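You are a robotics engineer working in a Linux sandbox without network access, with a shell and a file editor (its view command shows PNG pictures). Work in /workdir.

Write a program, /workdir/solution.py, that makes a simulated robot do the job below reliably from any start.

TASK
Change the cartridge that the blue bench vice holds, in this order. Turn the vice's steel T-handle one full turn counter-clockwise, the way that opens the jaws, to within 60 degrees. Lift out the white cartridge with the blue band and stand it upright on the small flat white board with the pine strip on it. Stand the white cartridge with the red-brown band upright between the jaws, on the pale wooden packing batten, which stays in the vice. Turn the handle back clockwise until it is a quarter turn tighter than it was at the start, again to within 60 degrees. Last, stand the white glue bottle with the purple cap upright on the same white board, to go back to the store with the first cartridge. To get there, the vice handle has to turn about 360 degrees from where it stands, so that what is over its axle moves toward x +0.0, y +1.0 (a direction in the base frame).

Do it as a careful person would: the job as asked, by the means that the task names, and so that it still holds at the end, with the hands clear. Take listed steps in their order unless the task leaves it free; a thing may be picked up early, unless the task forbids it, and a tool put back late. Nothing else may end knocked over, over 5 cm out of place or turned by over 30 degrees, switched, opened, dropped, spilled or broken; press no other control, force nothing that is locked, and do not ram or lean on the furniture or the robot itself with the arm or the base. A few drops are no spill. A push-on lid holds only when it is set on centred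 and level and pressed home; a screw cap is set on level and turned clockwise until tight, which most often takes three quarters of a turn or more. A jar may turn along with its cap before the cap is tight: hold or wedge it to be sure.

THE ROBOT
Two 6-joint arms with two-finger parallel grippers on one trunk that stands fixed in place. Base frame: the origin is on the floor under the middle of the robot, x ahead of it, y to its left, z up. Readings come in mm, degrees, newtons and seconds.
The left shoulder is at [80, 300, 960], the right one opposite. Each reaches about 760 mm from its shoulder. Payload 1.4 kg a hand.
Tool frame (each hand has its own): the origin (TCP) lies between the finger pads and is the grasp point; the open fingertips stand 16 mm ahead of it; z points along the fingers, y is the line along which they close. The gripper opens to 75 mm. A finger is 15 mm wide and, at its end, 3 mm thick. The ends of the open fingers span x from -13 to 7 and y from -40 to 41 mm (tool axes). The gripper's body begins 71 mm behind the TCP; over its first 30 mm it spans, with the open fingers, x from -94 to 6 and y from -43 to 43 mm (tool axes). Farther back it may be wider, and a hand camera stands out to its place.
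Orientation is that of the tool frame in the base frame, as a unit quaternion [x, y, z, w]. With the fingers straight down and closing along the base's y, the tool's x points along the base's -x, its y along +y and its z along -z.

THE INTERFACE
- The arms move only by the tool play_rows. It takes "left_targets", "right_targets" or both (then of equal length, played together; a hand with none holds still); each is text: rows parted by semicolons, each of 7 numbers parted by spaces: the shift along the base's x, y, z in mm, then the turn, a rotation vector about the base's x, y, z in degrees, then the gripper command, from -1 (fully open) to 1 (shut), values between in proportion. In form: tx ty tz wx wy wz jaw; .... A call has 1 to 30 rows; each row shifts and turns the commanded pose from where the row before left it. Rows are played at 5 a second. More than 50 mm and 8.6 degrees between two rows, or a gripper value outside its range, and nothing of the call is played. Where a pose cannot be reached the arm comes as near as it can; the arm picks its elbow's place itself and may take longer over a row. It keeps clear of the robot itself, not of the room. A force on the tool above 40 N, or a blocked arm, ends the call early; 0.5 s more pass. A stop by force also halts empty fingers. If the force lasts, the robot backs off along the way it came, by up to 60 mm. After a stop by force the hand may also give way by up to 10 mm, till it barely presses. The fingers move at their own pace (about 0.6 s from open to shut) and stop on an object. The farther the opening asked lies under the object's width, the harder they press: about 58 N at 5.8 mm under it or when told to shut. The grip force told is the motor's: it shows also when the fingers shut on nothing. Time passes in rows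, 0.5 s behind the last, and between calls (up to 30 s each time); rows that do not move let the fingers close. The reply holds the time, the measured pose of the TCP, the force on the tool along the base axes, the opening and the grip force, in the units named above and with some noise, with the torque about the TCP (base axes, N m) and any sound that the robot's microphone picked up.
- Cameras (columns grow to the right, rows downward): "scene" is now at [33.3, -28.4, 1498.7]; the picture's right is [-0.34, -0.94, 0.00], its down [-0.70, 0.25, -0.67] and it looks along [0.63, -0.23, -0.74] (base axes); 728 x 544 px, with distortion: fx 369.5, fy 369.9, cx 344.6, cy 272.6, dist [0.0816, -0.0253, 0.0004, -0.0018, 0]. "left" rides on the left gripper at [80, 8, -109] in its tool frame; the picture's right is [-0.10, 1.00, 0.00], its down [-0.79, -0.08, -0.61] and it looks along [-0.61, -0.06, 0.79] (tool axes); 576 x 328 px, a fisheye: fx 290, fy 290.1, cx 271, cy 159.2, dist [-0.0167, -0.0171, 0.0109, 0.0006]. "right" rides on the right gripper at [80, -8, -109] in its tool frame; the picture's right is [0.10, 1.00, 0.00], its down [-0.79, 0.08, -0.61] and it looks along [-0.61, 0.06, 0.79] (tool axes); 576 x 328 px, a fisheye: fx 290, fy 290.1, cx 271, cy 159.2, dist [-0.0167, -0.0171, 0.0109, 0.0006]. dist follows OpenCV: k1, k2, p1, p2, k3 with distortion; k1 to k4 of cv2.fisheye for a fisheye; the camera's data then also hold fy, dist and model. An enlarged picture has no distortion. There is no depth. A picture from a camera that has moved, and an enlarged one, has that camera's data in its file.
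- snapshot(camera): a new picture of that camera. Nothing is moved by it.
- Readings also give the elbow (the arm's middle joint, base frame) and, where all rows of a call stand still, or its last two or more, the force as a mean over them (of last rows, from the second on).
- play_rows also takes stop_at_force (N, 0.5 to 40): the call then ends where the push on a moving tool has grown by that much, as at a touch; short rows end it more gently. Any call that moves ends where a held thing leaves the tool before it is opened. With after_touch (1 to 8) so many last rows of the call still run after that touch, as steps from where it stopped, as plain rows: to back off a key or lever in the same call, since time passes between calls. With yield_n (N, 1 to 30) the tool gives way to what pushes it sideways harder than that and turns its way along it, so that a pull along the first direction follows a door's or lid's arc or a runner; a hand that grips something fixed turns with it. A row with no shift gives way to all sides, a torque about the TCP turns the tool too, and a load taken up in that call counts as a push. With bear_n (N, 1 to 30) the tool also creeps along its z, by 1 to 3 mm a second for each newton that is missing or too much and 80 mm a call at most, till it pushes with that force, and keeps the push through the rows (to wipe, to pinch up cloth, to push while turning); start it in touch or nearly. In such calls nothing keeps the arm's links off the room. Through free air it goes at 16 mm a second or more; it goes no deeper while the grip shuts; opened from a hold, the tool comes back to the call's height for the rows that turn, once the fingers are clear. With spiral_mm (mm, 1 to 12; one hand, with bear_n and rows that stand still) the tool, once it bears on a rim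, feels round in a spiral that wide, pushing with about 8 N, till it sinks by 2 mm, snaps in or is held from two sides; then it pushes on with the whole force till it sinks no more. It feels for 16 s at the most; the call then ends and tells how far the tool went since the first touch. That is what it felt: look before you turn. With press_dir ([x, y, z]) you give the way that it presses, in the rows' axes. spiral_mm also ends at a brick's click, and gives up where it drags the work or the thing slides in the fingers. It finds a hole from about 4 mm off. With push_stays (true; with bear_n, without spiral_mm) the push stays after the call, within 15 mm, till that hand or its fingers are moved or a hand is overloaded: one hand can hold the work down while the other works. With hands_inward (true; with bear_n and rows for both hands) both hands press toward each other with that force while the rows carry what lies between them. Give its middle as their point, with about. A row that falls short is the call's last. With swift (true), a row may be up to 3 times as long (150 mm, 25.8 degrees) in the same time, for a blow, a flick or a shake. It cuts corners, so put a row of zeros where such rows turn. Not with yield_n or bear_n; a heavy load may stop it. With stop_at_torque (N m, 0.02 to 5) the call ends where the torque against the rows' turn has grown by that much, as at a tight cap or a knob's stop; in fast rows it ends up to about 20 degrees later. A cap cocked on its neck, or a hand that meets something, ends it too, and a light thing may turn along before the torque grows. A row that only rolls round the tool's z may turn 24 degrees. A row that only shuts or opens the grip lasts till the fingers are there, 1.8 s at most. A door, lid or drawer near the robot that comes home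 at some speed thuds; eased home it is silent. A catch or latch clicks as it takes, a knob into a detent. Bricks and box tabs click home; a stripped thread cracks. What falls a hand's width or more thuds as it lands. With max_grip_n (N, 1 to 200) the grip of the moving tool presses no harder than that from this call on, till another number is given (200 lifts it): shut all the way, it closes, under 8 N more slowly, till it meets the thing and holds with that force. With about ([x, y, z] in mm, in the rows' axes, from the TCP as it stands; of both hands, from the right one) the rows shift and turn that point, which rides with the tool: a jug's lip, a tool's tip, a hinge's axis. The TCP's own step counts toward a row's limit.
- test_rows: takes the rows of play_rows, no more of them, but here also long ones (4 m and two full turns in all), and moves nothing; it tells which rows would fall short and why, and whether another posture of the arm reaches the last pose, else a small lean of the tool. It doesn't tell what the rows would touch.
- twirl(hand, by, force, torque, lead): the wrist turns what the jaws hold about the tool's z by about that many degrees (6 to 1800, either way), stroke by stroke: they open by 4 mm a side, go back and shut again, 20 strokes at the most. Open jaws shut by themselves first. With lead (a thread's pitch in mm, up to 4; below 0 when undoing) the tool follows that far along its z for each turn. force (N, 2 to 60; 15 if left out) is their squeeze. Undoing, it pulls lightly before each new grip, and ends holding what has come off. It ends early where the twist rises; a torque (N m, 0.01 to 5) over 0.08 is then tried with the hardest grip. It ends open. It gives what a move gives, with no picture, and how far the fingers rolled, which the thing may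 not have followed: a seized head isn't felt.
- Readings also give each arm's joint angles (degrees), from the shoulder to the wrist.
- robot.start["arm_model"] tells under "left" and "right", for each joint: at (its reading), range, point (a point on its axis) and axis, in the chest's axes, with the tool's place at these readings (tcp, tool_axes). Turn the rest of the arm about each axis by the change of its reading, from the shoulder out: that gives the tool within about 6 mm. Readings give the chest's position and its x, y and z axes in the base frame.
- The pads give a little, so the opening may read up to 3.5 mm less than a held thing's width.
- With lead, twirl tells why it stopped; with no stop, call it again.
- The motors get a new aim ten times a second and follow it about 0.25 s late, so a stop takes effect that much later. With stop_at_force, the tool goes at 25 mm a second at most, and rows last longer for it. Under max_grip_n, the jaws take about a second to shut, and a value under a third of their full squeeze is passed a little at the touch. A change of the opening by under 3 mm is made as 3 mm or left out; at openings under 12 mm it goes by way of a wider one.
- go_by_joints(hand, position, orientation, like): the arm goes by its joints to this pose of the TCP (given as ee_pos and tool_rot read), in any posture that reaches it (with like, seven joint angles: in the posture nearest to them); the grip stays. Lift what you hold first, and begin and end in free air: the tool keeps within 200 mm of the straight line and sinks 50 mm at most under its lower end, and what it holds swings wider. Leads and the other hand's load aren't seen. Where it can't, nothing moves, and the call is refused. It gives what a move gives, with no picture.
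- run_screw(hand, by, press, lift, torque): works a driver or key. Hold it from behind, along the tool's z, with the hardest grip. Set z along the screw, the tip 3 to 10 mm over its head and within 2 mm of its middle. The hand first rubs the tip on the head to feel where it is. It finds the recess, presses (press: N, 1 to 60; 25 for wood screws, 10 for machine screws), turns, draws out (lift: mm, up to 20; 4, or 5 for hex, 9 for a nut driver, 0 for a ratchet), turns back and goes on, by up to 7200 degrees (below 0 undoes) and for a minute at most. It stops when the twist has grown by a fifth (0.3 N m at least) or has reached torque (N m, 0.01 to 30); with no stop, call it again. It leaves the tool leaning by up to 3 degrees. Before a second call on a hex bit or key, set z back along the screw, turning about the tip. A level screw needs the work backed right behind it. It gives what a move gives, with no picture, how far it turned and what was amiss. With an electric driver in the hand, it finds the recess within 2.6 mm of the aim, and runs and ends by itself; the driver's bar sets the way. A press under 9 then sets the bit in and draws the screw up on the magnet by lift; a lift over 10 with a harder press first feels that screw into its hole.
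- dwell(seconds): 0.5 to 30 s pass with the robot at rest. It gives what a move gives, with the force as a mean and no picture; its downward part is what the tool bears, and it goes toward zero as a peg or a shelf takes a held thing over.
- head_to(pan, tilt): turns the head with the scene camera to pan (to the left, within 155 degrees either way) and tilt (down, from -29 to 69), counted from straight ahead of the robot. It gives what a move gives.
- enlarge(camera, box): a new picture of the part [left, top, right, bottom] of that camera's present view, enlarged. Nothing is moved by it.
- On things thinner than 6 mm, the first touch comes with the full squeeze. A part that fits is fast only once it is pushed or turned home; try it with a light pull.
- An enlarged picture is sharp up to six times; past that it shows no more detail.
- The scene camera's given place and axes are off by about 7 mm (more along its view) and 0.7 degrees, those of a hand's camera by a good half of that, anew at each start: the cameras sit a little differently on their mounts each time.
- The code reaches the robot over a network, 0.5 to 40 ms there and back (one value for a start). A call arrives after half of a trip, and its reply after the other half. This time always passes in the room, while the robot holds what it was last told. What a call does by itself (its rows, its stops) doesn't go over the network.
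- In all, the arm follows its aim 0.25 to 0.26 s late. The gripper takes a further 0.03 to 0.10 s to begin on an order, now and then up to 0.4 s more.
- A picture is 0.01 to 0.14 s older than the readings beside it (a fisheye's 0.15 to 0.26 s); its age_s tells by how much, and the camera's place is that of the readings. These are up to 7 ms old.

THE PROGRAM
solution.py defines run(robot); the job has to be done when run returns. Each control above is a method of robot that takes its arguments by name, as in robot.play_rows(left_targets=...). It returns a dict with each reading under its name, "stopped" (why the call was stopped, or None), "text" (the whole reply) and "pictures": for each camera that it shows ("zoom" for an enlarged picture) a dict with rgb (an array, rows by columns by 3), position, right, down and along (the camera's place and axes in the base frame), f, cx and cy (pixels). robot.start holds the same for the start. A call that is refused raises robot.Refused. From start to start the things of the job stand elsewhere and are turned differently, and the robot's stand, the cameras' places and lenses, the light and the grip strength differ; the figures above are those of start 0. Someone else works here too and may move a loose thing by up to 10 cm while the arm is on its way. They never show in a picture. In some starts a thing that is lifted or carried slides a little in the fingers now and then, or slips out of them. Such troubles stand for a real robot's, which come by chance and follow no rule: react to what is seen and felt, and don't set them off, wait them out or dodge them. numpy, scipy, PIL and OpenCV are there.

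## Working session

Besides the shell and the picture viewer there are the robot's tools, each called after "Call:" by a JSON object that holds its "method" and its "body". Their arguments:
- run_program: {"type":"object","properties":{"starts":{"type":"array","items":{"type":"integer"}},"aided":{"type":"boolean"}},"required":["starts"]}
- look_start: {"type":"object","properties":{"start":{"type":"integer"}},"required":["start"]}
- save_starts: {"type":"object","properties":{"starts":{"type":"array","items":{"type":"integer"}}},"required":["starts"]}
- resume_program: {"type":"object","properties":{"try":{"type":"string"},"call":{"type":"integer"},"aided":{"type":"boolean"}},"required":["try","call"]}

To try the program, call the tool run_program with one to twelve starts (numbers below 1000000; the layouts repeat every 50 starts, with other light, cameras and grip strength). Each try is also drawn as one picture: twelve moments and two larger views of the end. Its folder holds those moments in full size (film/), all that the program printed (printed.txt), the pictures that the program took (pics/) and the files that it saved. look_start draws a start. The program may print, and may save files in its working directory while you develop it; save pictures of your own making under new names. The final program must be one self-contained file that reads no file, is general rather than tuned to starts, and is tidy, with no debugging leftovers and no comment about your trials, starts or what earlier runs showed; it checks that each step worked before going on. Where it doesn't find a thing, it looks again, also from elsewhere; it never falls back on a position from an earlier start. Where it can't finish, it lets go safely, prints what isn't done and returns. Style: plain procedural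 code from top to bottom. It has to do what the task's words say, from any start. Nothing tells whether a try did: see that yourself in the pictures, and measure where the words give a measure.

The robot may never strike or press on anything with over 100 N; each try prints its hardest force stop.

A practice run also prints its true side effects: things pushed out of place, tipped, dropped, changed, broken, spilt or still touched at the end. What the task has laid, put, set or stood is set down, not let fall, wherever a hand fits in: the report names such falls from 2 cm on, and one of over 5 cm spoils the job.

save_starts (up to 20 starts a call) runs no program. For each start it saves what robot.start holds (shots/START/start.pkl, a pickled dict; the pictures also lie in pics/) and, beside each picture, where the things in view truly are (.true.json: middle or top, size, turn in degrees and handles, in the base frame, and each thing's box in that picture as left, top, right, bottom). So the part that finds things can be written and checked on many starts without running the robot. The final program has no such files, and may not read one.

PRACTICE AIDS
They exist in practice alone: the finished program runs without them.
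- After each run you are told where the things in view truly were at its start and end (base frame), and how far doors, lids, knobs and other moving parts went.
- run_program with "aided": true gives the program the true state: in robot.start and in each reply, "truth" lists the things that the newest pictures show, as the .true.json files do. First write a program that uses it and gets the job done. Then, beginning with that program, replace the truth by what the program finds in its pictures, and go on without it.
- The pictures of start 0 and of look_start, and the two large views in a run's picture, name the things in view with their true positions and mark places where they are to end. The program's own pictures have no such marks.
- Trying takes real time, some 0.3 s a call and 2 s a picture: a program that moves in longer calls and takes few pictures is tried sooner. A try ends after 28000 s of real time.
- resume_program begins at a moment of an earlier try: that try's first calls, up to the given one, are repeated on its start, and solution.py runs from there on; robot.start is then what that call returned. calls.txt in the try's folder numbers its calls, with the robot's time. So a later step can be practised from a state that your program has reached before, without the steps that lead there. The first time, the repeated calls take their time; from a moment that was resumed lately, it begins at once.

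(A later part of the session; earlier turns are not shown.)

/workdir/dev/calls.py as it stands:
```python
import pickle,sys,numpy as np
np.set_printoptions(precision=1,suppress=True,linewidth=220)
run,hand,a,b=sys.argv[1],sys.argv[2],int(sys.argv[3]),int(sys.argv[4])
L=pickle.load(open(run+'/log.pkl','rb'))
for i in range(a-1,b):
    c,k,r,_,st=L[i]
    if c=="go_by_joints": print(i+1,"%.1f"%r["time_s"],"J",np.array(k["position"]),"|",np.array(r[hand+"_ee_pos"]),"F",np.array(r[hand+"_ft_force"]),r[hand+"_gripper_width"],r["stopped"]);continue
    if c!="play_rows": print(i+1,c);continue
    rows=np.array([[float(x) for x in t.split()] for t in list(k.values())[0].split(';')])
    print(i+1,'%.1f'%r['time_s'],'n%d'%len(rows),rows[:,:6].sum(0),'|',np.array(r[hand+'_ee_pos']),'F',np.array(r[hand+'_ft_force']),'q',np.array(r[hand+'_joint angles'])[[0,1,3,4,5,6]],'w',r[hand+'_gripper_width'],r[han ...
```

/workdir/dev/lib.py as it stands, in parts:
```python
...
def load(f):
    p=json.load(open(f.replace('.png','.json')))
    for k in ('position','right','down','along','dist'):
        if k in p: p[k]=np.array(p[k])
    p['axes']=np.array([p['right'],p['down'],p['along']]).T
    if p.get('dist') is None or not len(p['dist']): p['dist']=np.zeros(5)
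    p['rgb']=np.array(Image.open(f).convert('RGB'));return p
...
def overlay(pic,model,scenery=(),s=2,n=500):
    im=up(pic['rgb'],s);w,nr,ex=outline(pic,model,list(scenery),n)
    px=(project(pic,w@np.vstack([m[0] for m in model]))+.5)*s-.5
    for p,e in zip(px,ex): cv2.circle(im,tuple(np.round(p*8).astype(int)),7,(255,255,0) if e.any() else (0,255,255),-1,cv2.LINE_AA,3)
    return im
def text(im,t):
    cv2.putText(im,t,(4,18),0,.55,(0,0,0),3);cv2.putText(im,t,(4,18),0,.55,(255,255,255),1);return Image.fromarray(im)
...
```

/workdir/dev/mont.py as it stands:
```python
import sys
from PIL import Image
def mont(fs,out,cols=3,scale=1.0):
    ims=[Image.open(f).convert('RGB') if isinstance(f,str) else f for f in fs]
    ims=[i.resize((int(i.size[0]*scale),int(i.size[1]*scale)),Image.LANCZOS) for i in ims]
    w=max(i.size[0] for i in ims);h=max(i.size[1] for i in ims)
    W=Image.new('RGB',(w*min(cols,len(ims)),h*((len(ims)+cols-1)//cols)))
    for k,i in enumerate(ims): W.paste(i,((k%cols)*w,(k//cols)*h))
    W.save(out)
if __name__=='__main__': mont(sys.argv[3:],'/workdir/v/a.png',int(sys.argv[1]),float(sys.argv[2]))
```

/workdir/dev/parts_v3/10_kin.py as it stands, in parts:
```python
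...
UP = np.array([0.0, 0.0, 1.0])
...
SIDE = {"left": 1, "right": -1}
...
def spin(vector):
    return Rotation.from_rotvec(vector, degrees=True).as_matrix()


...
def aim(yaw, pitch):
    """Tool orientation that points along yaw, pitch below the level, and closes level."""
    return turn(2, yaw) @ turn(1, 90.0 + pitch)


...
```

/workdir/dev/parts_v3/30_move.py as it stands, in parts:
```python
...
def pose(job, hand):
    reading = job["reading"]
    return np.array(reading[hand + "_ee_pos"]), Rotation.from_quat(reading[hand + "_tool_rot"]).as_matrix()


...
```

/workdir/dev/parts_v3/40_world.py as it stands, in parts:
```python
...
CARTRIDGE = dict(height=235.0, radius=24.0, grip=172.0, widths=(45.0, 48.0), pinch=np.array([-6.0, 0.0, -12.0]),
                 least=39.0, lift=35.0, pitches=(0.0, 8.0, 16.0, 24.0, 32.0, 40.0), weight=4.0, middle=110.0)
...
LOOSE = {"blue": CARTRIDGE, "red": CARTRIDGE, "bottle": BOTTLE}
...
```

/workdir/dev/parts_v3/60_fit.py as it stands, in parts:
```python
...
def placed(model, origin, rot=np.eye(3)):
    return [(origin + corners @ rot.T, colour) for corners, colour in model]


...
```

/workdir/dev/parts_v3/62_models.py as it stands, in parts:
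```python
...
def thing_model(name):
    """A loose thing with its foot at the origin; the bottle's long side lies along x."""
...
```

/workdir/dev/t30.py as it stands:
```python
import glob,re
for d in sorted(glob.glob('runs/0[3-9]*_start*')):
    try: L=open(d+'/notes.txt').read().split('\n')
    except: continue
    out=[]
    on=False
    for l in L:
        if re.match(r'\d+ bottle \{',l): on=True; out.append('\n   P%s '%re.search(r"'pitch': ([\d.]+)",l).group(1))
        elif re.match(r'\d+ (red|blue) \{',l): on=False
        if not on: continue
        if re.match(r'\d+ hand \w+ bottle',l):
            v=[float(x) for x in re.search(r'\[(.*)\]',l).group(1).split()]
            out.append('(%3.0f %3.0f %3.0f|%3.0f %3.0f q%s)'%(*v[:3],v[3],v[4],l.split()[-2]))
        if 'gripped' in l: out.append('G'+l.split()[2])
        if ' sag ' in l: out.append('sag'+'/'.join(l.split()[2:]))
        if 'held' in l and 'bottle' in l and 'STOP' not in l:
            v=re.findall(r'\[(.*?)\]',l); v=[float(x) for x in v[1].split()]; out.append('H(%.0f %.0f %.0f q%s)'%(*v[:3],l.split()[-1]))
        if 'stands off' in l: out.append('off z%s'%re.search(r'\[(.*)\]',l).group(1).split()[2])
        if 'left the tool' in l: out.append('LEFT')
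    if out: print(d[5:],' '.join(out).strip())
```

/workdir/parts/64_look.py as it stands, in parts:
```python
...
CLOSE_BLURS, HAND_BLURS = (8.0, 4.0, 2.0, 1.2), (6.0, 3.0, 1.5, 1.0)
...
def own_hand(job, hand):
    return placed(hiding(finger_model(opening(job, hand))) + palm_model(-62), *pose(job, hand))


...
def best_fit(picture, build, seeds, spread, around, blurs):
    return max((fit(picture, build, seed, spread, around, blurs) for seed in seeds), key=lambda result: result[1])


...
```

Call:
{"method": "run_program", "body": {"starts": [191,106,87,241,291,142,143,144,145,147,148,149]}}

```text
start 191: the program ran to its end; ended at 602 s after 413 calls; force stops 0; side effects: none; picture: runs/053_start191/film.png
truly, at the start (base frame, mm): vice handle middle [574.0, -148.0, 777.0], turned to 720.0 degrees (shut 0.0, open 4900.0); silicone cartridge middle [672.0, -20.0, 940.0], turned 45.0 degrees; cleated board middle [737.0, 211.0, 868.0], turned 135.0 degrees; adhesive cartridge middle [493.0, 278.0, 977.0], turned -11.0 degrees; pale batten middle [687.0, -35.0, 808.0], turned 45.0 degrees; glue bottle middle [578.0, 337.0, 947.0], turned 50.0 degrees; vice jaw middle [659.0, -62.0, 813.0], slid to 6.0 (shut -2.0, open 55.0); pine cleat middle [737.0, 211.0, 886.0], turned 135.0 degrees
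truly, at the end (base frame, mm): vice handle middle [574.0, -147.0, 777.0], turned to 803.1 degrees (shut 0.0, open 4900.0); silicone cartridge middle [691.0, 174.0, 994.0], turned 93.0 degrees; cleated board middle [737.0, 211.0, 868.0], turned 135.0 degrees; adhesive cartridge middle [680.0, -27.0, 940.0], turned -75.0 degrees; pale batten middle [687.0, -34.0, 808.0], turned 45.0 degrees; glue bottle middle [598.0, 232.0, 964.0], turned -35.0 degrees
truly, parts that move: vice handle turns from 0 (shut) to 4900 (open) degrees: 720 at the start, 362.2 to 803.1 on the way, 803.1 at the end; vice jaw slides from -2 (shut) to 55 (open) mm: 6 at the start, 2 to 6.9 on the way, 6.9 at the end; left cleat screw slides from -1 (shut) to 27 (open) mm: 26 at the start, 26 to 26 on the way, 26 at the end; back right carcass screw slides from -1 (shut) to 23 (open) mm: 0 at the start, 0 to 0 on the way, 0 at the end; right cleat screw slides from -1 (shut) to 27 (open) mm: 26 at the start, 26 to 26 on the way, 26 at the end; front right carcass screw slides from -1 (shut) to 23 (open) mm: 0 at the start, 0 to 0 on the way, 0 at the end

start 106: the program ran to its end; ended at 523 s after 293 calls; force stops 0; side effects: none; picture: runs/053_start106/film.png
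truly, at the start (base frame, mm): vice handle middle [351.0, -210.0, 777.0], turned to 720.0 degrees (shut 0.0, open 4900.0); silicone cartridge middle [512.0, -190.0, 940.0], turned 0.0 degrees; cleated board middle [720.0, -31.0, 868.0], turned 90.0 degrees; adhesive cartridge middle [602.0, 250.0, 977.0], turned 64.0 degrees; pale batten middle [511.0, -210.0, 808.0], turned 0.0 degrees; glue bottle middle [576.0, 125.0, 947.0], turned 85.0 degrees; vice jaw middle [472.0, -210.0, 813.0], slid to 6.0 (shut -2.0, open 55.0); worktop end piece middle [770.0, -281.0, 914.0], turned 0.0 degrees; pine cleat middle [720.0, -31.0, 886.0], turned 90.0 degrees
truly, at the end (base frame, mm): vice handle middle [352.0, -210.0, 777.0], turned to 806.5 degrees (shut 0.0, open 4900.0); silicone cartridge middle [661.0, -82.0, 994.0], turned -12.0 degrees; cleated board middle [720.0, -31.0, 868.0], turned 90.0 degrees; adhesive cartridge middle [512.0, -197.0, 940.0], turned 30.0 degrees; pale batten middle [512.0, -210.0, 808.0], turned 0.0 degrees; glue bottle middle [655.0, 69.0, 964.0], turned 149.0 degrees
truly, parts that move: vice handle turns from 0 (shut) to 4900 (open) degrees: 720 at the start, 362.7 to 806.5 on the way, 806.5 at the end; vice jaw slides from -2 (shut) to 55 (open) mm: 6 at the start, 2 to 7 on the way, 7 at the end; right cleat screw slides from -1 (shut) to 27 (open) mm: 26 at the start, 26 to 26 on the way, 26 at the end; left cleat screw slides from -1 (shut) to 27 (open) mm: 26 at the start, 26 to 26 on the way, 26 at the end; back right carcass screw slides from -1 (shut) to 23 (open) mm: 0 at the start, 0 to 0 on the way, 0 at the end; front right carcass screw slides from -1 (shut) to 23 (open) mm: 0 at the start, 0 to 0 on the way, 0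 at the end
The blue-band cartridge has slipped out of the fingers.

start 87: the program ran to its end; ended at 536 s after 310 calls; force stops 0; side effects: none; picture: runs/053_start87/film.png
truly, at the start (base frame, mm): vice handle middle [201.0, -510.0, 777.0], turned to 720.0 degrees (shut 0.0, open 4900.0); silicone cartridge middle [362.0, -490.0, 940.0], turned 0.0 degrees; cleated board middle [570.0, -398.0, 868.0], turned 90.0 degrees; adhesive cartridge middle [498.0, -40.0, 977.0], turned -166.0 degrees; pale batten middle [361.0, -510.0, 808.0], turned 0.0 degrees; glue bottle middle [570.0, -170.0, 947.0], turned -23.0 degrees; vice jaw middle [322.0, -510.0, 813.0], slid to 6.0 (shut -2.0, open 55.0); worktop end piece middle [620.0, -648.0, 914.0], turned 0.0 degrees; pine cleat middle [570.0, -398.0, 886.0], turned 90.0 degrees
truly, at the end (base frame, mm): vice handle middle [202.0, -510.0, 777.0], turned to 804.8 degrees (shut 0.0, open 4900.0); silicone cartridge middle [507.0, -454.0, 994.0], turned 14.0 degrees; cleated board middle [570.0, -398.0, 868.0], turned 90.0 degrees; adhesive cartridge middle [362.0, -522.0, 940.0], turned 120.0 degrees; pale batten middle [362.0, -510.0, 808.0], turned 0.0 degrees; glue bottle middle [503.0, -295.0, 965.0], turned -5.0 degrees
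truly, parts that move: vice handle turns from 0 (shut) to 4900 (open) degrees: 720 at the start, 347.9 to 804.8 on the way, 804.8 at the end; vice jaw slides from -2 (shut) to 55 (open) mm: 6 at the start, 1.9 to 6.9 on the way, 6.9 at the end; left cleat screw slides from -1 (shut) to 27 (open) mm: 26 at the start, 26 to 26 on the way, 26 at the end; back right carcass screw slides from -1 (shut) to 23 (open) mm: 0 at the start, 0 to 0 on the way, 0 at the end; front right carcass screw slides from -1 (shut) to 23 (open) mm: 0 at the start, 0 to 0 on the way, 0 at the end; right cleat screw slides from -1 (shut) to 27 (open) mm: 26 at the start, 26 to 26 on the way, 26 at the end

start 241: the program ran to its end; ended at 701 s after 482 calls; force stops 0; side effects: none; picture: runs/053_start241/film.png
truly, at the start (base frame, mm): vice handle middle [574.0, -148.0, 777.0], turned to 720.0 degrees (shut 0.0, open 4900.0); silicone cartridge middle [672.0, -20.0, 940.0], turned 45.0 degrees; cleated board middle [737.0, 211.0, 868.0], turned 135.0 degrees; adhesive cartridge middle [493.0, 278.0, 977.0], turned -11.0 degrees; pale batten middle [687.0, -35.0, 808.0], turned 45.0 degrees; glue bottle middle [578.0, 337.0, 947.0], turned 50.0 degrees; vice jaw middle [659.0, -62.0, 813.0], slid to 6.0 (shut -2.0, open 55.0); pine cleat middle [737.0, 211.0, 886.0], turned 135.0 degrees
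truly, at the end (base frame, mm): vice handle middle [574.0, -147.0, 777.0], turned to 804.0 degrees (shut 0.0, open 4900.0); silicone cartridge middle [694.0, 175.0, 994.0], turned 97.0 degrees; cleated board middle [737.0, 211.0, 868.0], turned 135.0 degrees; adhesive cartridge middle [683.0, -29.0, 940.0], turned -75.0 degrees; pale batten middle [687.0, -34.0, 808.0], turned 45.0 degrees; glue bottle middle [604.0, 233.0, 964.0], turned -31.0 degrees
truly, parts that move: vice handle turns from 0 (shut) to 4900 (open) degrees: 720 at the start, 362 to 804 on the way, 804 at the end; vice jaw slides from -2 (shut) to 55 (open) mm: 6 at the start, 2 to 6.9 on the way, 6.9 at the end; left cleat screw slides from -1 (shut) to 27 (open) mm: 26 at the start, 26 to 26 on the way, 26 at the end; right cleat screw slides from -1 (shut) to 27 (open) mm: 26 at the start, 26 to 26 on the way, 26 at the end; front right carcass screw slides from -1 (shut) to 23 (open) mm: 0 at the start, 0 to 0 on the way, 0 at the end; back right carcass screw slides from -1 (shut) to 23 (open) mm: 0 at the start, 0 to 0 on the way, 0 at the end

start 291: the program ran to its end; ended at 623 s after 440 calls; force stops 0; side effects: none; picture: runs/053_start291/film.png
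truly, at the start (base frame, mm): vice handle middle [574.0, -148.0, 777.0], turned to 720.0 degrees (shut 0.0, open 4900.0); silicone cartridge middle [672.0, -20.0, 940.0], turned 45.0 degrees; cleated board middle [737.0, 211.0, 868.0], turned 135.0 degrees; adhesive cartridge middle [493.0, 278.0, 977.0], turned -11.0 degrees; pale batten middle [687.0, -35.0, 808.0], turned 45.0 degrees; glue bottle middle [578.0, 337.0, 947.0], turned 50.0 degrees; vice jaw middle [659.0, -62.0, 813.0], slid to 6.0 (shut -2.0, open 55.0); pine cleat middle [737.0, 211.0, 886.0], turned 135.0 degrees
truly, at the end (base frame, mm): vice handle middle [574.0, -147.0, 777.0], turned to 801.1 degrees (shut 0.0, open 4900.0); silicone cartridge middle [689.0, 174.0, 994.0], turned 99.0 degrees; cleated board middle [737.0, 211.0, 868.0], turned 135.0 degrees; adhesive cartridge middle [680.0, -27.0, 940.0], turned -75.0 degrees; pale batten middle [687.0, -34.0, 808.0], turned 45.0 degrees; glue bottle middle [615.0, 238.0, 964.0], turned -36.0 degrees
truly, parts that move: vice handle turns from 0 (shut) to 4900 (open) degrees: 720 at the start, 368.6 to 801.1 on the way, 801.1 at the end; vice jaw slides from -2 (shut) to 55 (open) mm: 6 at the start, 2.1 to 6.9 on the way, 6.9 at the end; left cleat screw slides from -1 (shut) to 27 (open) mm: 26 at the start, 26 to 26 on the way, 26 at the end; right cleat screw slides from -1 (shut) to 27 (open) mm: 26 at the start, 26 to 26 on the way, 26 at the end; back right carcass screw slides from -1 (shut) to 23 (open) mm: 0 at the start, 0 to 0 on the way, 0 at the end; front right carcass screw slides from -1 (shut) to 23 (open) mm: 0 at the start, 0 to 0 on the way, 0 at the end

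start 142: the program ran to its end; ended at 490 s after 294 calls; force stops 0; side effects: none; picture: runs/053_start142/film.png
truly, at the start (base frame, mm): vice handle middle [201.0, -510.0, 777.0], turned to 720.0 degrees (shut 0.0, open 4900.0); silicone cartridge middle [362.0, -490.0, 940.0], turned 0.0 degrees; cleated board middle [570.0, -391.0, 868.0], turned 90.0 degrees; adhesive cartridge middle [462.0, -81.0, 977.0], turned 148.0 degrees; pale batten middle [361.0, -510.0, 808.0], turned 0.0 degrees; glue bottle middle [574.0, -164.0, 947.0], turned -28.0 degrees; vice jaw middle [322.0, -510.0, 813.0], slid to 6.0 (shut -2.0, open 55.0); worktop end piece middle [620.0, -641.0, 914.0], turned 0.0 degrees; pine cleat middle [570.0, -391.0, 886.0], turned 90.0 degrees
truly, at the end (base frame, mm): vice handle middle [202.0, -510.0, 777.0], turned to 803.0 degrees (shut 0.0, open 4900.0); silicone cartridge middle [505.0, -444.0, 994.0], turned 14.0 degrees; cleated board middle [570.0, -391.0, 868.0], turned 90.0 degrees; adhesive cartridge middle [362.0, -525.0, 940.0], turned 90.0 degrees; pale batten middle [362.0, -510.0, 808.0], turned 0.0 degrees; glue bottle middle [498.0, -283.0, 964.0], turned -21.0 degrees
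truly, parts that move: vice handle turns from 0 (shut) to 4900 (open) degrees: 720 at the start, 351.2 to 803 on the way, 803 at the end; vice jaw slides from -2 (shut) to 55 (open) mm: 6 at the start, 1.9 to 6.9 on the way, 6.9 at the end; left cleat screw slides from -1 (shut) to 27 (open) mm: 26 at the start, 26 to 26 on the way, 26 at the end; back right carcass screw slides from -1 (shut) to 23 (open) mm: 0 at the start, 0 to 0 on the way, 0 at the end; front right carcass screw slides from -1 (shut) to 23 (open) mm: 0 at the start, 0 to 0 on the way, 0 at the end; right cleat screw slides from -1 (shut) to 27 (open) mm: 26 at the start, 26 to 26 on the way, 26 at the end

start 143: the program ran to its end; ended at 562 s after 322 calls; force stops 0; side effects: none; picture: runs/053_start143/film.png
truly, at the start (base frame, mm): vice handle middle [251.0, -510.0, 777.0], turned to 720.0 degrees (shut 0.0, open 4900.0); silicone cartridge middle [412.0, -490.0, 940.0], turned 0.0 degrees; cleated board middle [620.0, -360.0, 868.0], turned 90.0 degrees; adhesive cartridge middle [507.0, -40.0, 977.0], turned 92.0 degrees; pale batten middle [411.0, -510.0, 808.0], turned 0.0 degrees; glue bottle middle [493.0, -153.0, 947.0], turned 141.0 degrees; vice jaw middle [372.0, -510.0, 813.0], slid to 6.0 (shut -2.0, open 55.0)
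truly, at the end (base frame, mm): vice handle middle [252.0, -510.0, 777.0], turned to 807.6 degrees (shut 0.0, open 4900.0); silicone cartridge middle [555.0, -414.0, 994.0], turned 14.0 degrees; cleated board middle [620.0, -360.0, 868.0], turned 90.0 degrees; adhesive cartridge middle [412.0, -485.0, 940.0], turned 90.0 degrees; pale batten middle [412.0, -510.0, 808.0], turned 0.0 degrees; glue bottle middle [554.0, -254.0, 965.0], turned -178.0 degrees
truly, parts that move: vice handle turns from 0 (shut) to 4900 (open) degrees: 720 at the start, 344 to 807.6 on the way, 807.6 at the end; vice jaw slides from -2 (shut) to 55 (open) mm: 6 at the start, 1.8 to 7 on the way, 7 at the end; right cleat screw slides from -1 (shut) to 27 (open) mm: 26 at the start, 26 to 26 on the way, 26 at the end; left cleat screw slides from -1 (shut) to 27 (open) mm: 26 at the start, 26 to 26 on the way, 26 at the end; back right carcass screw slides from -1 (shut) to 23 (open) mm: 0 at the start, 0 to 0 on the way, 0 at the end; front right carcass screw slides from -1 (shut) to 23 (open) mm: 0 at the start, 0 to 0 on the way, 0 at the end

start 144: the program ran to its end; ended at 661 s after 369 calls; force stops 0; side effects: none; picture: runs/053_start144/film.png
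truly, at the start (base frame, mm): vice handle middle [574.0, -218.0, 777.0], turned to 720.0 degrees (shut 0.0, open 4900.0); silicone cartridge middle [672.0, -91.0, 940.0], turned 45.0 degrees; cleated board middle [704.0, 173.0, 868.0], turned 135.0 degrees; adhesive cartridge middle [503.0, 272.0, 977.0], turned 141.0 degrees; pale batten middle [687.0, -105.0, 808.0], turned 45.0 degrees; glue bottle middle [570.0, 337.0, 947.0], turned -86.0 degrees; vice jaw middle [659.0, -133.0, 813.0], slid to 6.0 (shut -2.0, open 55.0); pine cleat middle [704.0, 173.0, 886.0], turned 135.0 degrees
truly, at the end (base frame, mm): vice handle middle [574.0, -218.0, 777.0], turned to 804.7 degrees (shut 0.0, open 4900.0); silicone cartridge middle [662.0, 116.0, 994.0], turned 85.0 degrees; cleated board middle [704.0, 173.0, 868.0], turned 135.0 degrees; adhesive cartridge middle [680.0, -98.0, 940.0], turned 105.0 degrees; pale batten middle [687.0, -105.0, 808.0], turned 45.0 degrees; glue bottle middle [577.0, 207.0, 964.0], turned 177.0 degrees
truly, parts that move: vice handle turns from 0 (shut) to 4900 (open) degrees: 720 at the start, 362.6 to 804.7 on the way, 804.7 at the end; vice jaw slides from -2 (shut) to 55 (open) mm: 6 at the start, 2 to 6.9 on the way, 6.9 at the end; left cleat screw slides from -1 (shut) to 27 (open) mm: 26 at the start, 26 to 26 on the way, 26 at the end; right cleat screw slides from -1 (shut) to 27 (open) mm: 26 at the start, 26 to 26 on the way, 26 at the end; back right carcass screw slides from -1 (shut) to 23 (open) mm: 0 at the start, 0 to 0 on the way, 0 at the end; front right carcass screw slides from -1 (shut) to 23 (open) mm: 0 at the start, 0 to 0 on the way, 0 at the end

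start 145: the program ran to its end; ended at 672 s after 367 calls; force stops 0; side effects: none; picture: runs/053_start145/film.png
truly, at the start (base frame, mm): vice handle middle [538.0, -183.0, 777.0], turned to 720.0 degrees (shut 0.0, open 4900.0); silicone cartridge middle [637.0, -55.0, 940.0], turned 45.0 degrees; cleated board middle [691.0, 186.0, 868.0], turned 135.0 degrees; adhesive cartridge middle [424.0, 278.0, 977.0], turned -23.0 degrees; pale batten middle [652.0, -70.0, 808.0], turned 45.0 degrees; glue bottle middle [494.0, 355.0, 947.0], turned 140.0 degrees; vice jaw middle [623.0, -98.0, 813.0], slid to 6.0 (shut -2.0, open 55.0); pine cleat middle [691.0, 186.0, 886.0], turned 135.0 degrees
truly, at the end (base frame, mm): vice handle middle [539.0, -182.0, 777.0], turned to 804.5 degrees (shut 0.0, open 4900.0); silicone cartridge middle [691.0, 104.0, 994.0], turned 74.0 degrees; cleated board middle [691.0, 186.0, 868.0], turned 135.0 degrees; adhesive cartridge middle [645.0, -62.0, 940.0], turned -45.0 degrees; pale batten middle [652.0, -70.0, 808.0], turned 45.0 degrees; glue bottle middle [614.0, 179.0, 964.0], turned 137.0 degrees
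truly, parts that move: vice handle turns from 0 (shut) to 4900 (open) degrees: 720 at the start, 361.5 to 804.5 on the way, 804.5 at the end; vice jaw slides from -2 (shut) to 55 (open) mm: 6 at the start, 2 to 6.9 on the way, 6.9 at the end; right cleat screw slides from -1 (shut) to 27 (open) mm: 26 at the start, 26 to 26 on the way, 26 at the end; back right carcass screw slides from -1 (shut) to 23 (open) mm: 0 at the start, 0 to 0 on the way, 0 at the end; front right carcass screw slides from -1 (shut) to 23 (open) mm: 0 at the start, 0 to 0 on the way, 0 at the end; left cleat screw slides from -1 (shut) to 27 (open) mm: 26 at the start, 26 to 26 on the way, 26 at the end

start 147: the program ran to its end; ended at 488 s after 289 calls; force stops 0; side effects: none; picture: runs/053_start147/film.png
truly, at the start (base frame, mm): vice handle middle [201.0, -560.0, 777.0], turned to 720.0 degrees (shut 0.0, open 4900.0); silicone cartridge middle [362.0, -540.0, 940.0], turned 0.0 degrees; cleated board middle [570.0, -429.0, 868.0], turned 90.0 degrees; adhesive cartridge middle [460.0, -89.0, 977.0], turned 133.0 degrees; pale batten middle [361.0, -560.0, 808.0], turned 0.0 degrees; glue bottle middle [526.0, -229.0, 947.0], turned 96.0 degrees; vice jaw middle [322.0, -560.0, 813.0], slid to 6.0 (shut -2.0, open 55.0); pine cleat middle [570.0, -429.0, 886.0], turned 90.0 degrees; worktop end piece middle [620.0, -679.0, 914.0], turned 0.0 degrees
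truly, at the end (base frame, mm): vice handle middle [202.0, -560.0, 777.0], turned to 807.5 degrees (shut 0.0, open 4900.0); silicone cartridge middle [513.0, -433.0, 994.0], turned 21.0 degrees; cleated board middle [570.0, -429.0, 868.0], turned 90.0 degrees; adhesive cartridge middle [362.0, -548.0, 940.0], turned 60.0 degrees; pale batten middle [362.0, -560.0, 808.0], turned 0.0 degrees; glue bottle middle [501.0, -310.0, 964.0], turned 112.0 degrees
truly, parts that move: vice handle turns from 0 (shut) to 4900 (open) degrees: 720 at the start, 349.6 to 807.5 on the way, 807.5 at the end; vice jaw slides from -2 (shut) to 55 (open) mm: 6 at the start, 1.9 to 7 on the way, 7 at the end; right cleat screw slides from -1 (shut) to 27 (open) mm: 26 at the start, 26 to 26 on the way, 26 at the end; left cleat screw slides from -1 (shut) to 27 (open) mm: 26 at the start, 26 to 26 on the way, 26 at the end; back right carcass screw slides from -1 (shut) to 23 (open) mm: 0 at the start, 0 to 0 on the way, 0 at the end; front right carcass screw slides from -1 (shut) to 23 (open) mm: 0 at the start, 0 to 0 on the way, 0 at the end

start 148: the program ran to its end; ended at 578 s after 332 calls; force stops 0; side effects: none; picture: runs/053_start148/film.png
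truly, at the start (base frame, mm): vice handle middle [574.0, -218.0, 777.0], turned to 720.0 degrees (shut 0.0, open 4900.0); silicone cartridge middle [672.0, -91.0, 940.0], turned 45.0 degrees; cleated board middle [741.0, 136.0, 868.0], turned 135.0 degrees; adhesive cartridge middle [481.0, 249.0, 977.0], turned 58.0 degrees; pale batten middle [687.0, -105.0, 808.0], turned 45.0 degrees; glue bottle middle [554.0, 317.0, 947.0], turned 152.0 degrees; vice jaw middle [659.0, -133.0, 813.0], slid to 6.0 (shut -2.0, open 55.0)
truly, at the end (base frame, mm): vice handle middle [574.0, -218.0, 777.0], turned to 803.8 degrees (shut 0.0, open 4900.0); silicone cartridge middle [690.0, 91.0, 994.0], turned 84.0 degrees; cleated board middle [741.0, 136.0, 868.0], turned 135.0 degrees; adhesive cartridge middle [682.0, -99.0, 940.0], turned 45.0 degrees; pale batten middle [687.0, -105.0, 808.0], turned 45.0 degrees; glue bottle middle [625.0, 163.0, 964.0], turned 136.0 degrees
truly, parts that move: vice handle turns from 0 (shut) to 4900 (open) degrees: 720 at the start, 364.8 to 803.8 on the way, 803.8 at the end; vice jaw slides from -2 (shut) to 55 (open) mm: 6 at the start, 2.1 to 6.9 on the way, 6.9 at the end; right cleat screw slides from -1 (shut) to 27 (open) mm: 26 at the start, 26 to 26 on the way, 26 at the end; left cleat screw slides from -1 (shut) to 27 (open) mm: 26 at the start, 26 to 26 on the way, 26 at the end; back right carcass screw slides from -1 (shut) to 23 (open) mm: 0 at the start, 0 to 0 on the way, 0 at the end; front right carcass screw slides from -1 (shut) to 23 (open) mm: 0 at the start, 0 to 0 on the way, 0 at the end

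start 149: the program ran to its end; ended at 599 s after 342 calls; force stops 0; side effects: none; picture: runs/053_start149/film.png
truly, at the start (base frame, mm): vice handle middle [201.0, -510.0, 777.0], turned to 720.0 degrees (shut 0.0, open 4900.0); silicone cartridge middle [362.0, -490.0, 940.0], turned 0.0 degrees; cleated board middle [536.0, -450.0, 868.0], turned 90.0 degrees; adhesive cartridge middle [419.0, -79.0, 977.0], turned 5.0 degrees; pale batten middle [361.0, -510.0, 808.0], turned 0.0 degrees; glue bottle middle [535.0, -181.0, 947.0], turned 74.0 degrees; vice jaw middle [322.0, -510.0, 813.0], slid to 6.0 (shut -2.0, open 55.0); pine cleat middle [536.0, -450.0, 886.0], turned 90.0 degrees; worktop end piece middle [586.0, -700.0, 914.0], turned 0.0 degrees
truly, at the end (base frame, mm): vice handle middle [202.0, -510.0, 777.0], turned to 805.8 degrees (shut 0.0, open 4900.0); silicone cartridge middle [474.0, -558.0, 994.0], turned 2.0 degrees; cleated board middle [536.0, -450.0, 868.0], turned 90.0 degrees; adhesive cartridge middle [362.0, -508.0, 940.0], turned -60.0 degrees; pale batten middle [362.0, -510.0, 808.0], turned 0.0 degrees; glue bottle middle [471.0, -346.0, 965.0], turned 3.0 degrees
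truly, parts that move: vice handle turns from 0 (shut) to 4900 (open) degrees: 720 at the start, 349.6 to 805.8 on the way, 805.8 at the end; vice jaw slides from -2 (shut) to 55 (open) mm: 6 at the start, 1.9 to 7 on the way, 7 at the end; left cleat screw slides from -1 (shut) to 27 (open) mm: 26 at the start, 26 to 26 on the way, 26 at the end; back right carcass screw slides from -1 (shut) to 23 (open) mm: 0 at the start, 0 to 0 on the way, 0 at the end; right cleat screw slides from -1 (shut) to 27 (open) mm: 26 at the start, 26 to 26 on the way, 26 at the end; front right carcass screw slides from -1 (shut) to 23 (open) mm: 0 at the start, 0 to 0 on the way, 0 at the end
```

```bash
cd /workdir; ls runs/053_start191; python3 dev/t30.py | grep -A1 ^053 | cut -c1-250; grep -h -E "STOP|SOUND" runs/053_*/notes.txt | cut -c1-110 | sed 's/^[0-9]* //; s/row [0-9]*//' | sort | uniq -c; grep -h spring runs/053_start*/notes.txt | tr '\n' ';' | sed 's/ \+/ /g'
```

```text
calls.txt
film
film.png
log.pkl
notes.pkl
notes.txt
pics
printed.txt
solution.py
053_start106 P32.0  ( -0  -8   1|  2   4 q0.58) ( -0 -11   2|  2   4 q0.49) G41.30 sag0/0/41.30 sag45/6.00/40.30 H(1 -7 12 q0.54) off z-9.6 off z-0.2
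053_start142 P32.0  ( 10   2   4| -2   0 q0.48) (  8  -0   6| -2  -0 q0.46) G39.10 LEFT sag164/-10.00/27.10 sag160/-9.50/27.10 sag158/-9.00/27.10 H(9 2 4 q0.64) off z-1.8
053_start143 P27.0  ( 12  -0  14|  2  -4 q0.47) ( 13  -4  17|  2  -5 q0.45) G38.20 sag0/0/38.20 sag18/-2.50/38.10 H(14 -0 24 q0.50) off z-5.9 off z-0.2
053_start144 P32.0  ( 16  17  -7|  1   5 q0.45) 
   P32.0  ( 14  14  -8|  1   4 q0.44) ( 16  18  -8|  1   4 q0.40) G49.60 sag273/1.00/49.60 sag261/-3.00/49.60 H(21 -6 -14 q0.49) off z2.
053_start145 P32.0  (  1   6   5|  4   1 q0.54) (  2   7   6|  5   2 q0.48) G40.00 sag4/9.50/40.00 sag19/10.00/40.00 H(11 2 6 q0.62) off z3.8
053_start147 P32.0  ( 14 -13   8|  1   6 q0.33) ( 15  -9   5|  2   6 q0.33) G41.20 sag0/0/41.20 sag0/0/41.20 H(14 -7 8 q0.58) off z-5.5 off z-0.2
053_start148 P32.0  ( -1  -3   5| -3   3 q0.47) (  2  -5   5| -2   3 q0.43) G39.90 sag16/10.50/39.90 sag6/13.00/39.90 H(4 -7 4 q0.58) off z1.4
053_start149 P32.0  ( 18  10 -13| -4   4 q0.49) 
   P32.0  ( 10  24  -5| -0   3 q0.57) ( 12  22  -4| -0   3 q0.44) G40.60 sag2/7.50/40.60 sag63/1.00/40.60 H(13 9 -1 q0.66) off z-9.4 off z-0.1
053_start191 P32.0  (  8   4   8| -1  -6 q0.41) (  3   5  13| -0  -6 q0.34) G39.00 sag48/-9.00/39.00 sag39/-5.00/38.60 H(0 -6 20 q0.64) off z-0.7
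053_start241 P32.0  ( -2 -11  14| -2  -3 q0.39) (  0  -6  17| -2  -5 q0.34) G39.20 sag59/-2.00/39.20 sag42/-2.50/39.20 H(-8 -20 18 q0.69) off z-0.8
053_start291 P32.0  ( -8  -6  17| -3  -1 q0.45) (-10  -4  17| -3  -1 q0.38) 
   P32.0  (  1   7   6|  0  -7 q0.45) ( -6   1  14|  0  -7 q0.34) G40.00 sag71/1.00/40.00 sag54/-3.00/40.00 H(-7 -1 23 q0.56) off z-6.7 off z-0.5
053_start87 P32.0  (  7   9  12|  2  -0 q0.51) (  4   5  13|  2  -0 q0.48) G39.60 sag137/5.00/39.60 sag153/4.00/39.60 H(3 7 21 q0.62) off z-7.8 off z-0.2
      6 STOP stopped in  (left hand): the arm was blocked; the commanded pose is now the measured one
      1 STOP stopped in  (right hand): the arm was blocked (hand on something outside); the commanded pose is
      1 STOP stopped in  (right hand): the held thing left the tool; the commanded pose is now the measured 
      1 STOP stopped in  (right hand): the held thing left the tool; the commanded pose is now the measured o
90 spring [0. 0.1 0. ];126 spring [-1.8 -0.6 -3.8];182 spring [0. 0. 0.];281 spring [-1. 0.4 -2.3];125 spring [-0.2 -0.2 -3.2];170 spring [-0.3 -0.5 0.5];283 spring [0.1 0.5 0.4];107 spring [0.1 0. 1.1];167 spring [-13.1 -0.5 -63.6];205 spring [0. 0.3 0. ];311 spring [0.1 1. 1.2];133 spring [-0.1 -0.2 -0.6];176 spring [ -0.7 0.5 -12.4];245 spring [ 0.1 -0.1 -0.3];358 spring [-0.3 0.2 -4.4];127 spring [-0.4 -1.3 1.1];196 spring [ 0.1 -0.1 -0.1];356 spring [-5.7 1.4 -6.7];117 spring [-1. -0.1 -6. ];172 spring [-0.3 -0.3 -0.1];278 spring [-0.1 1.4 -2.4];117 spring [-0.6 -0.9 -5. ];158 spring [-0.2 0.3 -7.1];210 spring [ 0. 0. -0.1];320 spring [-4. 2.2 -7.7];151 spring [-1.3 0.8 -8.9];195 spring [-1.6 -0.3 -2.3];331 spring [-0.1 0. -0.1];182 spring [-0.5 -1.2 1.3];301 spring [-0.6 -0.5 2.2];402 spring [ 0.2 -0.5 0.6];227 spring [-0.5 -1.2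 1.6];373 spring [-0.1 -0.1 2.1];471 spring [-0.4 -1.5 1.2];214 spring [-0.3 -1. 1.5];305 spring [0.3 0.6 1.3];429 spring [ 0. -0.8 1.1];143 spring [-0.3 -0.6 0.8];195 spring [-0.3 -0.5 0.5];299 spring [0.2 0.8 0.5];
```

```bash
cd /workdir; awk '$1>=100 && $1<=215' runs/053_start143/notes.txt | cut -c1-200; python3 dev/calls.py runs/053_start143 right 140 172 | cut -c1-220
```

```text
100 held right blue [-0.7 -9.4 12.7] [ 6.5 -3.9 15.9 -0.1 -1.5] 0.61
102 board [ 617.2 -359.2   -0.4] [ 616.7 -359.    -0.2] 0.62
103    off [1.3 0.3 0.4]
104    off [ 1.4 -0.4  0.2]
105    lower 23.88 5.40 1.60
106    lower 23.00 1.40 -0.80
106    stands off [-2.6 -0.1 -2.5]
107    spring [0.1 0.  1.1]
112 board [ 617.2 -359.2   -0.4] [ 617.4 -359.5   -0.4] 0.70
114 stands blue [ 552.3 -413.8  877. ] [ 3.1 -1.1  4.5] 0.59 True
116 stands red [506.8 -39.5 860. ] [ 0.   0.  -3.7] 0.57 True
118 stands bottle [ 491.9 -153.   860. ] [ -0.    0.2 141.7] 0.56 True
120 board [ 617.4 -359.5   -0.4] [ 617.3 -359.1   -0.3] 0.70
122 stands blue [ 555.4 -414.9  877. ] [ 0.3 -0.4  7.4] 0.59 True
124 stands red [506.8 -39.5 860. ] [-0.   0.1 -4.6] 0.57 True
126 stands bottle [ 491.8 -152.8  860. ] [  0.9  -0.4 147.9] 0.50 True
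126 red {'merit': np.float64(45.170511566412586), 'hand': 'right', 'pitch': 24.0, 'yaw': np.float64(0.249556074144742), 'slope': 24, 'spot': (0, 12)}
130 hand right red [ 2.6  1.7 12.5  2.9 -3.9  0.6 -2.2] 0.52 True
132 hand right red [ 1.5  2.1 14.5  3.8 -3.5 -0.  -4.4] 0.50 True
135   gripped 43.90 [ 38.7  16.1  98.5   0.2 -34.2  18.5] 0.25 147.91
139    lifted [ 5.5  6.  11.7]
140 slide red [-8.8 -0.1 14.6 -3.5  3. ] 0.43
143    lifted [21.9  8.  22.4]
144 slide red [-17.   -3.6 -40.5  -3.8   4.1] 0.57
149    lifted [-6.  -7.1 -9.6]
150 slide red [-8.8 -0.1 13.7 -2.5  0.7] 0.49
153    lifted [16.7  4.3 23.8]
154 slide red [-14.   -2.8 -43.   -4.1   3.3] 0.66
159    lifted [-1.3 -1.4 -1.2]
160 slide red [-9.2  0.1 13.3 -2.1 -1.6] 0.50
163    lifted [16.6  4.  24.1]
164 slide red [ -9.4  -2.1 -41.8  -3.4   1.3] 0.52
165    lower 20.96 1.40 1.60
166    lower 21.63 1.10 -0.80
167    spring [-13.1  -0.5 -63.6]
173 board [ 617.3 -359.1   -0.3] [ 617.  -359.    -0.3] 0.70
175 stands blue [ 555.7 -415.3  877. ] [ 0.  -0.2 -3.2] 0.59 True
177 stands red [532.1 -32.2 860. ] [ -6.4 -16.6  -8.2] 0.56 True
179 stands bottle [ 492.8 -153.2  860. ] [ -0.8   0.2 141. ] 0.56 True
179 red {'merit': np.float64(43.95026302167791), 'hand': 'right', 'pitch': 24.0, 'yaw': np.float64(-16.65939069080563), 'slope': 24, 'spot': (0, 12)}
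183 hand right red [ 1.   1.7 13.7  3.  -2.1  0.2 -0.4] 0.53 True
186 hand right red [-0.8  2.4 13.8  3.3 -2.7  0.1  0.8] 0.53 True
188   gripped 45.20 [ 39.6  24.5  83.7  17.1 -48.6  32. ] -16.66 140.95
189    lifted [-0.9 -1.3 -2.1]
190 slide red [1.4 0.3 1.5 0.7 0.8] 0.43
190  carry red [ 407.3 -496.4  823. ] -21.75 22 2
192    off [ 0.3  0.1 -2.9]
193 slide red [-2.6 -0.4  1.3  0.7 -0.7] 0.48
193 hover red right (array([152.4, -11.2,  50.6]), array([[-0.4, -0. ,  0.9],
195 held right red [-0.8  2.4 13.8] [ -2.2 -10.4  17.5   1.2  -1.8] 0.70
197    off [-0.2 -0.1 -1.4]
198    off [1.  0.9 0.4]
199    off [ 0.5 -0.3 -0.2]
200    off [1.2 1.7 1.4]
201    off [-1.7 -2.  -0.9]
202    off [-2.6 -1.9 -0.1]
203    lower 19.14 8.40 1.60
204    lower 19.10 1.20 -0.80
204    stands off [ 0.   2.1 -5.5]
205    spring [0.  0.3 0. ]
210 board [ 617.  -359.    -0.3] [ 617.1 -359.1   -0.3] 0.71
212 stands blue [ 555.7 -415.6  877. ] [-0.   0.2  6.9] 0.59 True
214 stands red [ 400.3 -494.3  823. ] [ 8.3  9.5 15.5] 0.67 True
140 snapshot
141 249.8 n7 [  7.9  -0.6 -26.8  -1.9   1.7   0.4] | [ 528.3  -36.4 1082.6] F [-1.9  0.7  5.2] q [ 38.4  15.1  92.6   2.4 124.8  17.7] w 43.2 51.9  []
142 251.6 n6 [ -0.5   0.5 -21.7  -1.5   2.8   0.4] | [ 533.6  -34.8 1081.9] F [-0.2  0.3 10. ] q [ 38.1  16.1  92.    1.5 124.6  17.2] w 43.2 51.9  []
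143 253.3 n6 [ -4.6  -0.8 -21.5  -1.5   3.2   0.4] | [ 536.8  -32.8 1080.4] F [-1.1  0.3  9.9] q [ 38.2  17.1  91.1   1.4 124.9  17.1] w 43.2 52.4  []
144 snapshot
145 257.8 n7 [-3.  -4.6 29.3 -2.1  4.6  0.7] | [ 531.2  -31.  1078.8] F [-3.4 -2.1  2.5] q [ 37.6  19.3  81.9  16.6 121.4  18.9] w 43.2 51.6  []
146 259.6 n6 [ 1.5 -5.3 27.7  0.6 -2.2 -1.1] | [ 522.6  -38.8 1079. ] F [2.6 3.  5. ] q [ 37.4  19.2  79.4  23.2 121.3  19.3] w 43.0 51.2  []
147 261.3 n6 [ 8.3  1.2 29.7  2.3 -4.8 -0.9] | [ 523.1  -44.9 1080.4] F [5.6 5.6 4.4] q [ 37.2  19.3  78.6  24.5 122.2  18.1] w 43.0 51.2  []
148 263.0 n6 [ 8.1  6.4 29.2  3.7 -5.  -0.4] | [ 529.7  -42.7 1092. ] F [ 1.8  0.2 -1.8] q [ 37.2  19.3  78.   22.2 123.   17.9] w 43.0 51.5  []
149 264.8 n6 [ 3.1  4.7 18.5  2.5 -3.   0. ] | [ 534.5  -38.4 1101.7] F [ 3.   1.9 -3.2] q [ 37.3  19.3  77.8  19.8 123.1  17.9] w 43.0 52.0  []
150 snapshot
151 269.4 n8 [ -6.8   3.2 -43.    1.7  -1.8   0. ] | [ 533.3  -41.7 1085.4] F [4.  2.5 3.2] q [ 37.6  15.7  90.9   4.1 125.2  18.1] w 43.0 51.2  []
152 271.2 n6 [ -4.5   4.8 -23.1  -1.5   2.6   1.2] | [ 532.7  -38.7 1084.7] F [4.6 2.5 5.5] q [ 38.1  15.7  92.    1.8 125.7  17.2] w 43.0 51.3  []
153 272.9 n6 [ -3.9   2.5 -22.7  -1.3   3.3   1. ] | [ 532.6  -37.  1082.7] F [3.1 0.9 6.5] q [ 38.1  16.   91.5   2.7 125.2  17.7] w 43.0 50.7  []
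154 snapshot
155 276.8 n7 [-1.8 -0.4 29.8 -2.2  4.1  1.3] | [ 523.9  -30.8 1081. ] F [-3.4 -3.  -2.6] q [ 38.1  18.3  82.4  17.8 121.3  19. ] w 43.0 51.1  []
156 278.5 n6 [ 4.9 -5.5 28.3  0.8 -2.6 -1.5] | [ 520.2  -36.  1081.4] F [ 0.3  1.2 -2.9] q [ 37.9  19.3  78.6  24.2 121.4  19.1] w 43.0 51.0  []
157 280.3 n6 [ 7.9 -1.1 29.8  2.6 -4.9 -1.2] | [ 529.3  -33.3 1101.5] F [ 2.6  2.1 -1.8] q [ 37.8  19.2  77.2  21.2 122.4  18.6] w 43.0 51.2  []
158 281.8 n5 [ 1.2 -2.9 11.7  1.  -2.  -0.7] | [ 532.   -34.6 1107.4] F [8.5 7.5 1. ] q [ 37.8  19.1  77.   20.3 123.1  18.4] w 43.0 51.1  []
159 283.3 n5 [-0.7 -1.7  6.4  0.7 -1.1 -0.3] | [ 531.1  -37.1 1113.4] F [ 4.8  4.1 -1.3] q [ 37.7  18.   78.2  18.9 123.4  18.2] w 43.0 50.5  []
160 snapshot
161 287.3 n9 [ -2.5   2.1 -54.9   0.3  -0.2   0. ] | [ 530.5  -39.8 1086.2] F [4.6 2.7 1.1] q [ 38.   15.4  91.2   4.1 125.2  17.9] w 43.0 51.5  []
162 289.1 n6 [ -1.9   3.3 -23.3  -1.4   2.6   0.9] | [ 532.6  -38.8 1085. ] F [ 0.5 -0.2  2.1] q [ 38.   15.4  92.4   1.5 125.2  17.2] w 43.0 51.0  []
163 290.8 n6 [ -3.5   2.5 -22.8  -1.5   3.4   0.8] | [ 532.1  -38.2 1083.5] F [0.9 0.3 6. ] q [ 38.   15.5  92.2   2.  125.   17.7] w 43.0 50.9  []
164 snapshot
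165 293.9 n8 [ -2.7  -1.1 -22.3  -2.5   3.3   0.3] | [ 534.2  -37.  1082.1] F [-1.6 -2.4  6.7] q [ 38.   16.1  91.8   1.9 124.9  17.5] w 43.0 51.2  []
166 296.1 n8 [ -3.7  -1.9 -22.   -2.5   3.3   0.3] | [ 537.3  -35.6 1081. ] F [-2.9 -3.5  8.7] q [ 37.9  16.9  90.8   2.2 124.9  17.4] w 43.0 51.5  []
167 297.6 n3 [0. 0. 0. 0. 0. 0.] | [ 524.2  -36.1 1017.4] F [ 0.7 -0.2  1.1] q [ 38.1  20.3  92.5   8.5 123.1  18.5] w 75.0 0.1  []
168 299.4 n6 [13.1  0.5 63.6  5.3 -9.4 -1.5] | [ 532.4  -34.5 1058.5] F [-0.6 -0.3 -1.6] q [ 37.9  17.4  92.8   2.8 123.6  17.9] w 75.0 0.1  []
169 301.1 n6 [-77.6   1.   34.6  -0.6   1.3  -1.1] | [ 459.1  -30.5 1104.5] F [2.8 1.9 1. ] q [ 45.9   6.3  95.4  14.1 132.   22.5] w 75.0 0.1  []
170 308.4 n30 [-436.9 -718.1  123.9   13.8    9.6  -97.4] | [  22.8 -754.1 1227.8] F [ 0.4 -0.4 -1.1] q [-93.3  10.8  53.6  53.6  94.7   3.2] w 75.0 0.0  []
171 309.8 n4 [-98.   29.8   1.9   1.9  -0.2  -9.7] | [ -77.5 -725.1 1227.9] F [ 0.5 -0.8 -1.1] q [-107.8   11.8   50.    58.5   90.5    0.7] w 75.0 0.0  []
172 head_to
```

```bash
cd /workdir; cat > dev/sl.py <<'E'
from lib import *
def slides(d):
    L=pickle.load(open(d+'/log.pkl','rb'));N=pickle.load(open(d+'/notes.pkl','rb'))
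    pitch=None
    for i,a in N:
        if a[0] in LOOSE and isinstance(a[1],dict): pitch=a[1]['pitch'];h=a[1]['hand']
        if a[0]=='slide':
            r=[e[2] for e in L[:i] if 'time_s' in e[2]][-1];job={**L[i-1][4],'reading':r};tcp,rot=pose(job,h)
            files=glob.glob(f'{d}/pics/*_{h}.png')
            f=min((np.linalg.norm(np.array(json.load(open(f[:-3]+'json'))['position'])-(tcp+rot@[80,8*SIDE[h],-109])),f) for f in files)[1]
            pic=load(f);pic['position']=pic['position']+rot@job['mount'][h]
            yield i,h,a[1],job,pic,pitch,a[2],a[3]
def builder(job,h,name,pitch):
    tcp,rot=pose(job,h);upright,grip = rot @ aim(0.0, pitch).T, CARTRIDGE["grip"]
    hanging = placed(thing_model(name), -grip * UP)
    return lambda p: placed(placed(hanging, p[:3], spin([p[3], p[4], 0])), tcp + rot @ CARTRIDGE["pinch"], upright)
if __name__=='__main__':
    ims=[]
    for i,h,n,job,pic,pitch,p,q in slides(sys.argv[1]):
        if n!='red': continue
        b=builder(job,h,n,pitch)
        p2,q2=best_fit(pic,b,[(-10,0,-42,0,0)],(6, 1.5, 7, 1.5, 2), own_hand(job, h), HAND_BLURS)
        print(i,p,q,p2,q2)
        ims.append(text(overlay(pic,b(p),own_hand(job,h),s=1.1,n=300),f'{i} {p.round()} {q:.2f}'))
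    mont(ims,'v/a.png',3,1)
E
python3 dev/sl.py runs/053_start143
```

```text
140 [-8.8 -0.1 14.6 -3.5  3. ] 0.4278353750705719 [-13.8  -3.8 -44.   -4.9   3.3] 0.6743881702423096
144 [-17.   -3.6 -40.5  -3.8   4.1] 0.5746178030967712 [-17.   -3.6 -40.6  -4.7   4.5] 0.5833356976509094
150 [-8.8 -0.1 13.7 -2.5  0.7] 0.4879026710987091 [-10.8  -2.4 -44.3  -3.1  -0.4] 0.6650829315185547
154 [-14.   -2.8 -43.   -4.1   3.3] 0.6605744957923889 [-13.9  -2.8 -42.9  -3.8   3.1] 0.6663965582847595
160 [-9.2  0.1 13.3 -2.1 -1.6] 0.49532949924468994 [ -8.8  -1.9 -44.5  -2.7  -3.7] 0.691619336605072
164 [ -9.4  -2.1 -41.8  -3.4   1.3] 0.5176270604133606 [-13.1  -2.5 -43.5  -3.4   1.7] 0.6771396398544312
190 [1.4 0.3 1.5 0.7 0.8] 0.43011942505836487 [  1.4   0.4 -17.8   0.8   1. ] 0.10977465659379959
193 [-2.6 -0.4  1.3  0.7 -0.7] 0.4796167314052582 [ -1.2  -0.2 -16.    0.9  -0.1] 0.13769154250621796
```

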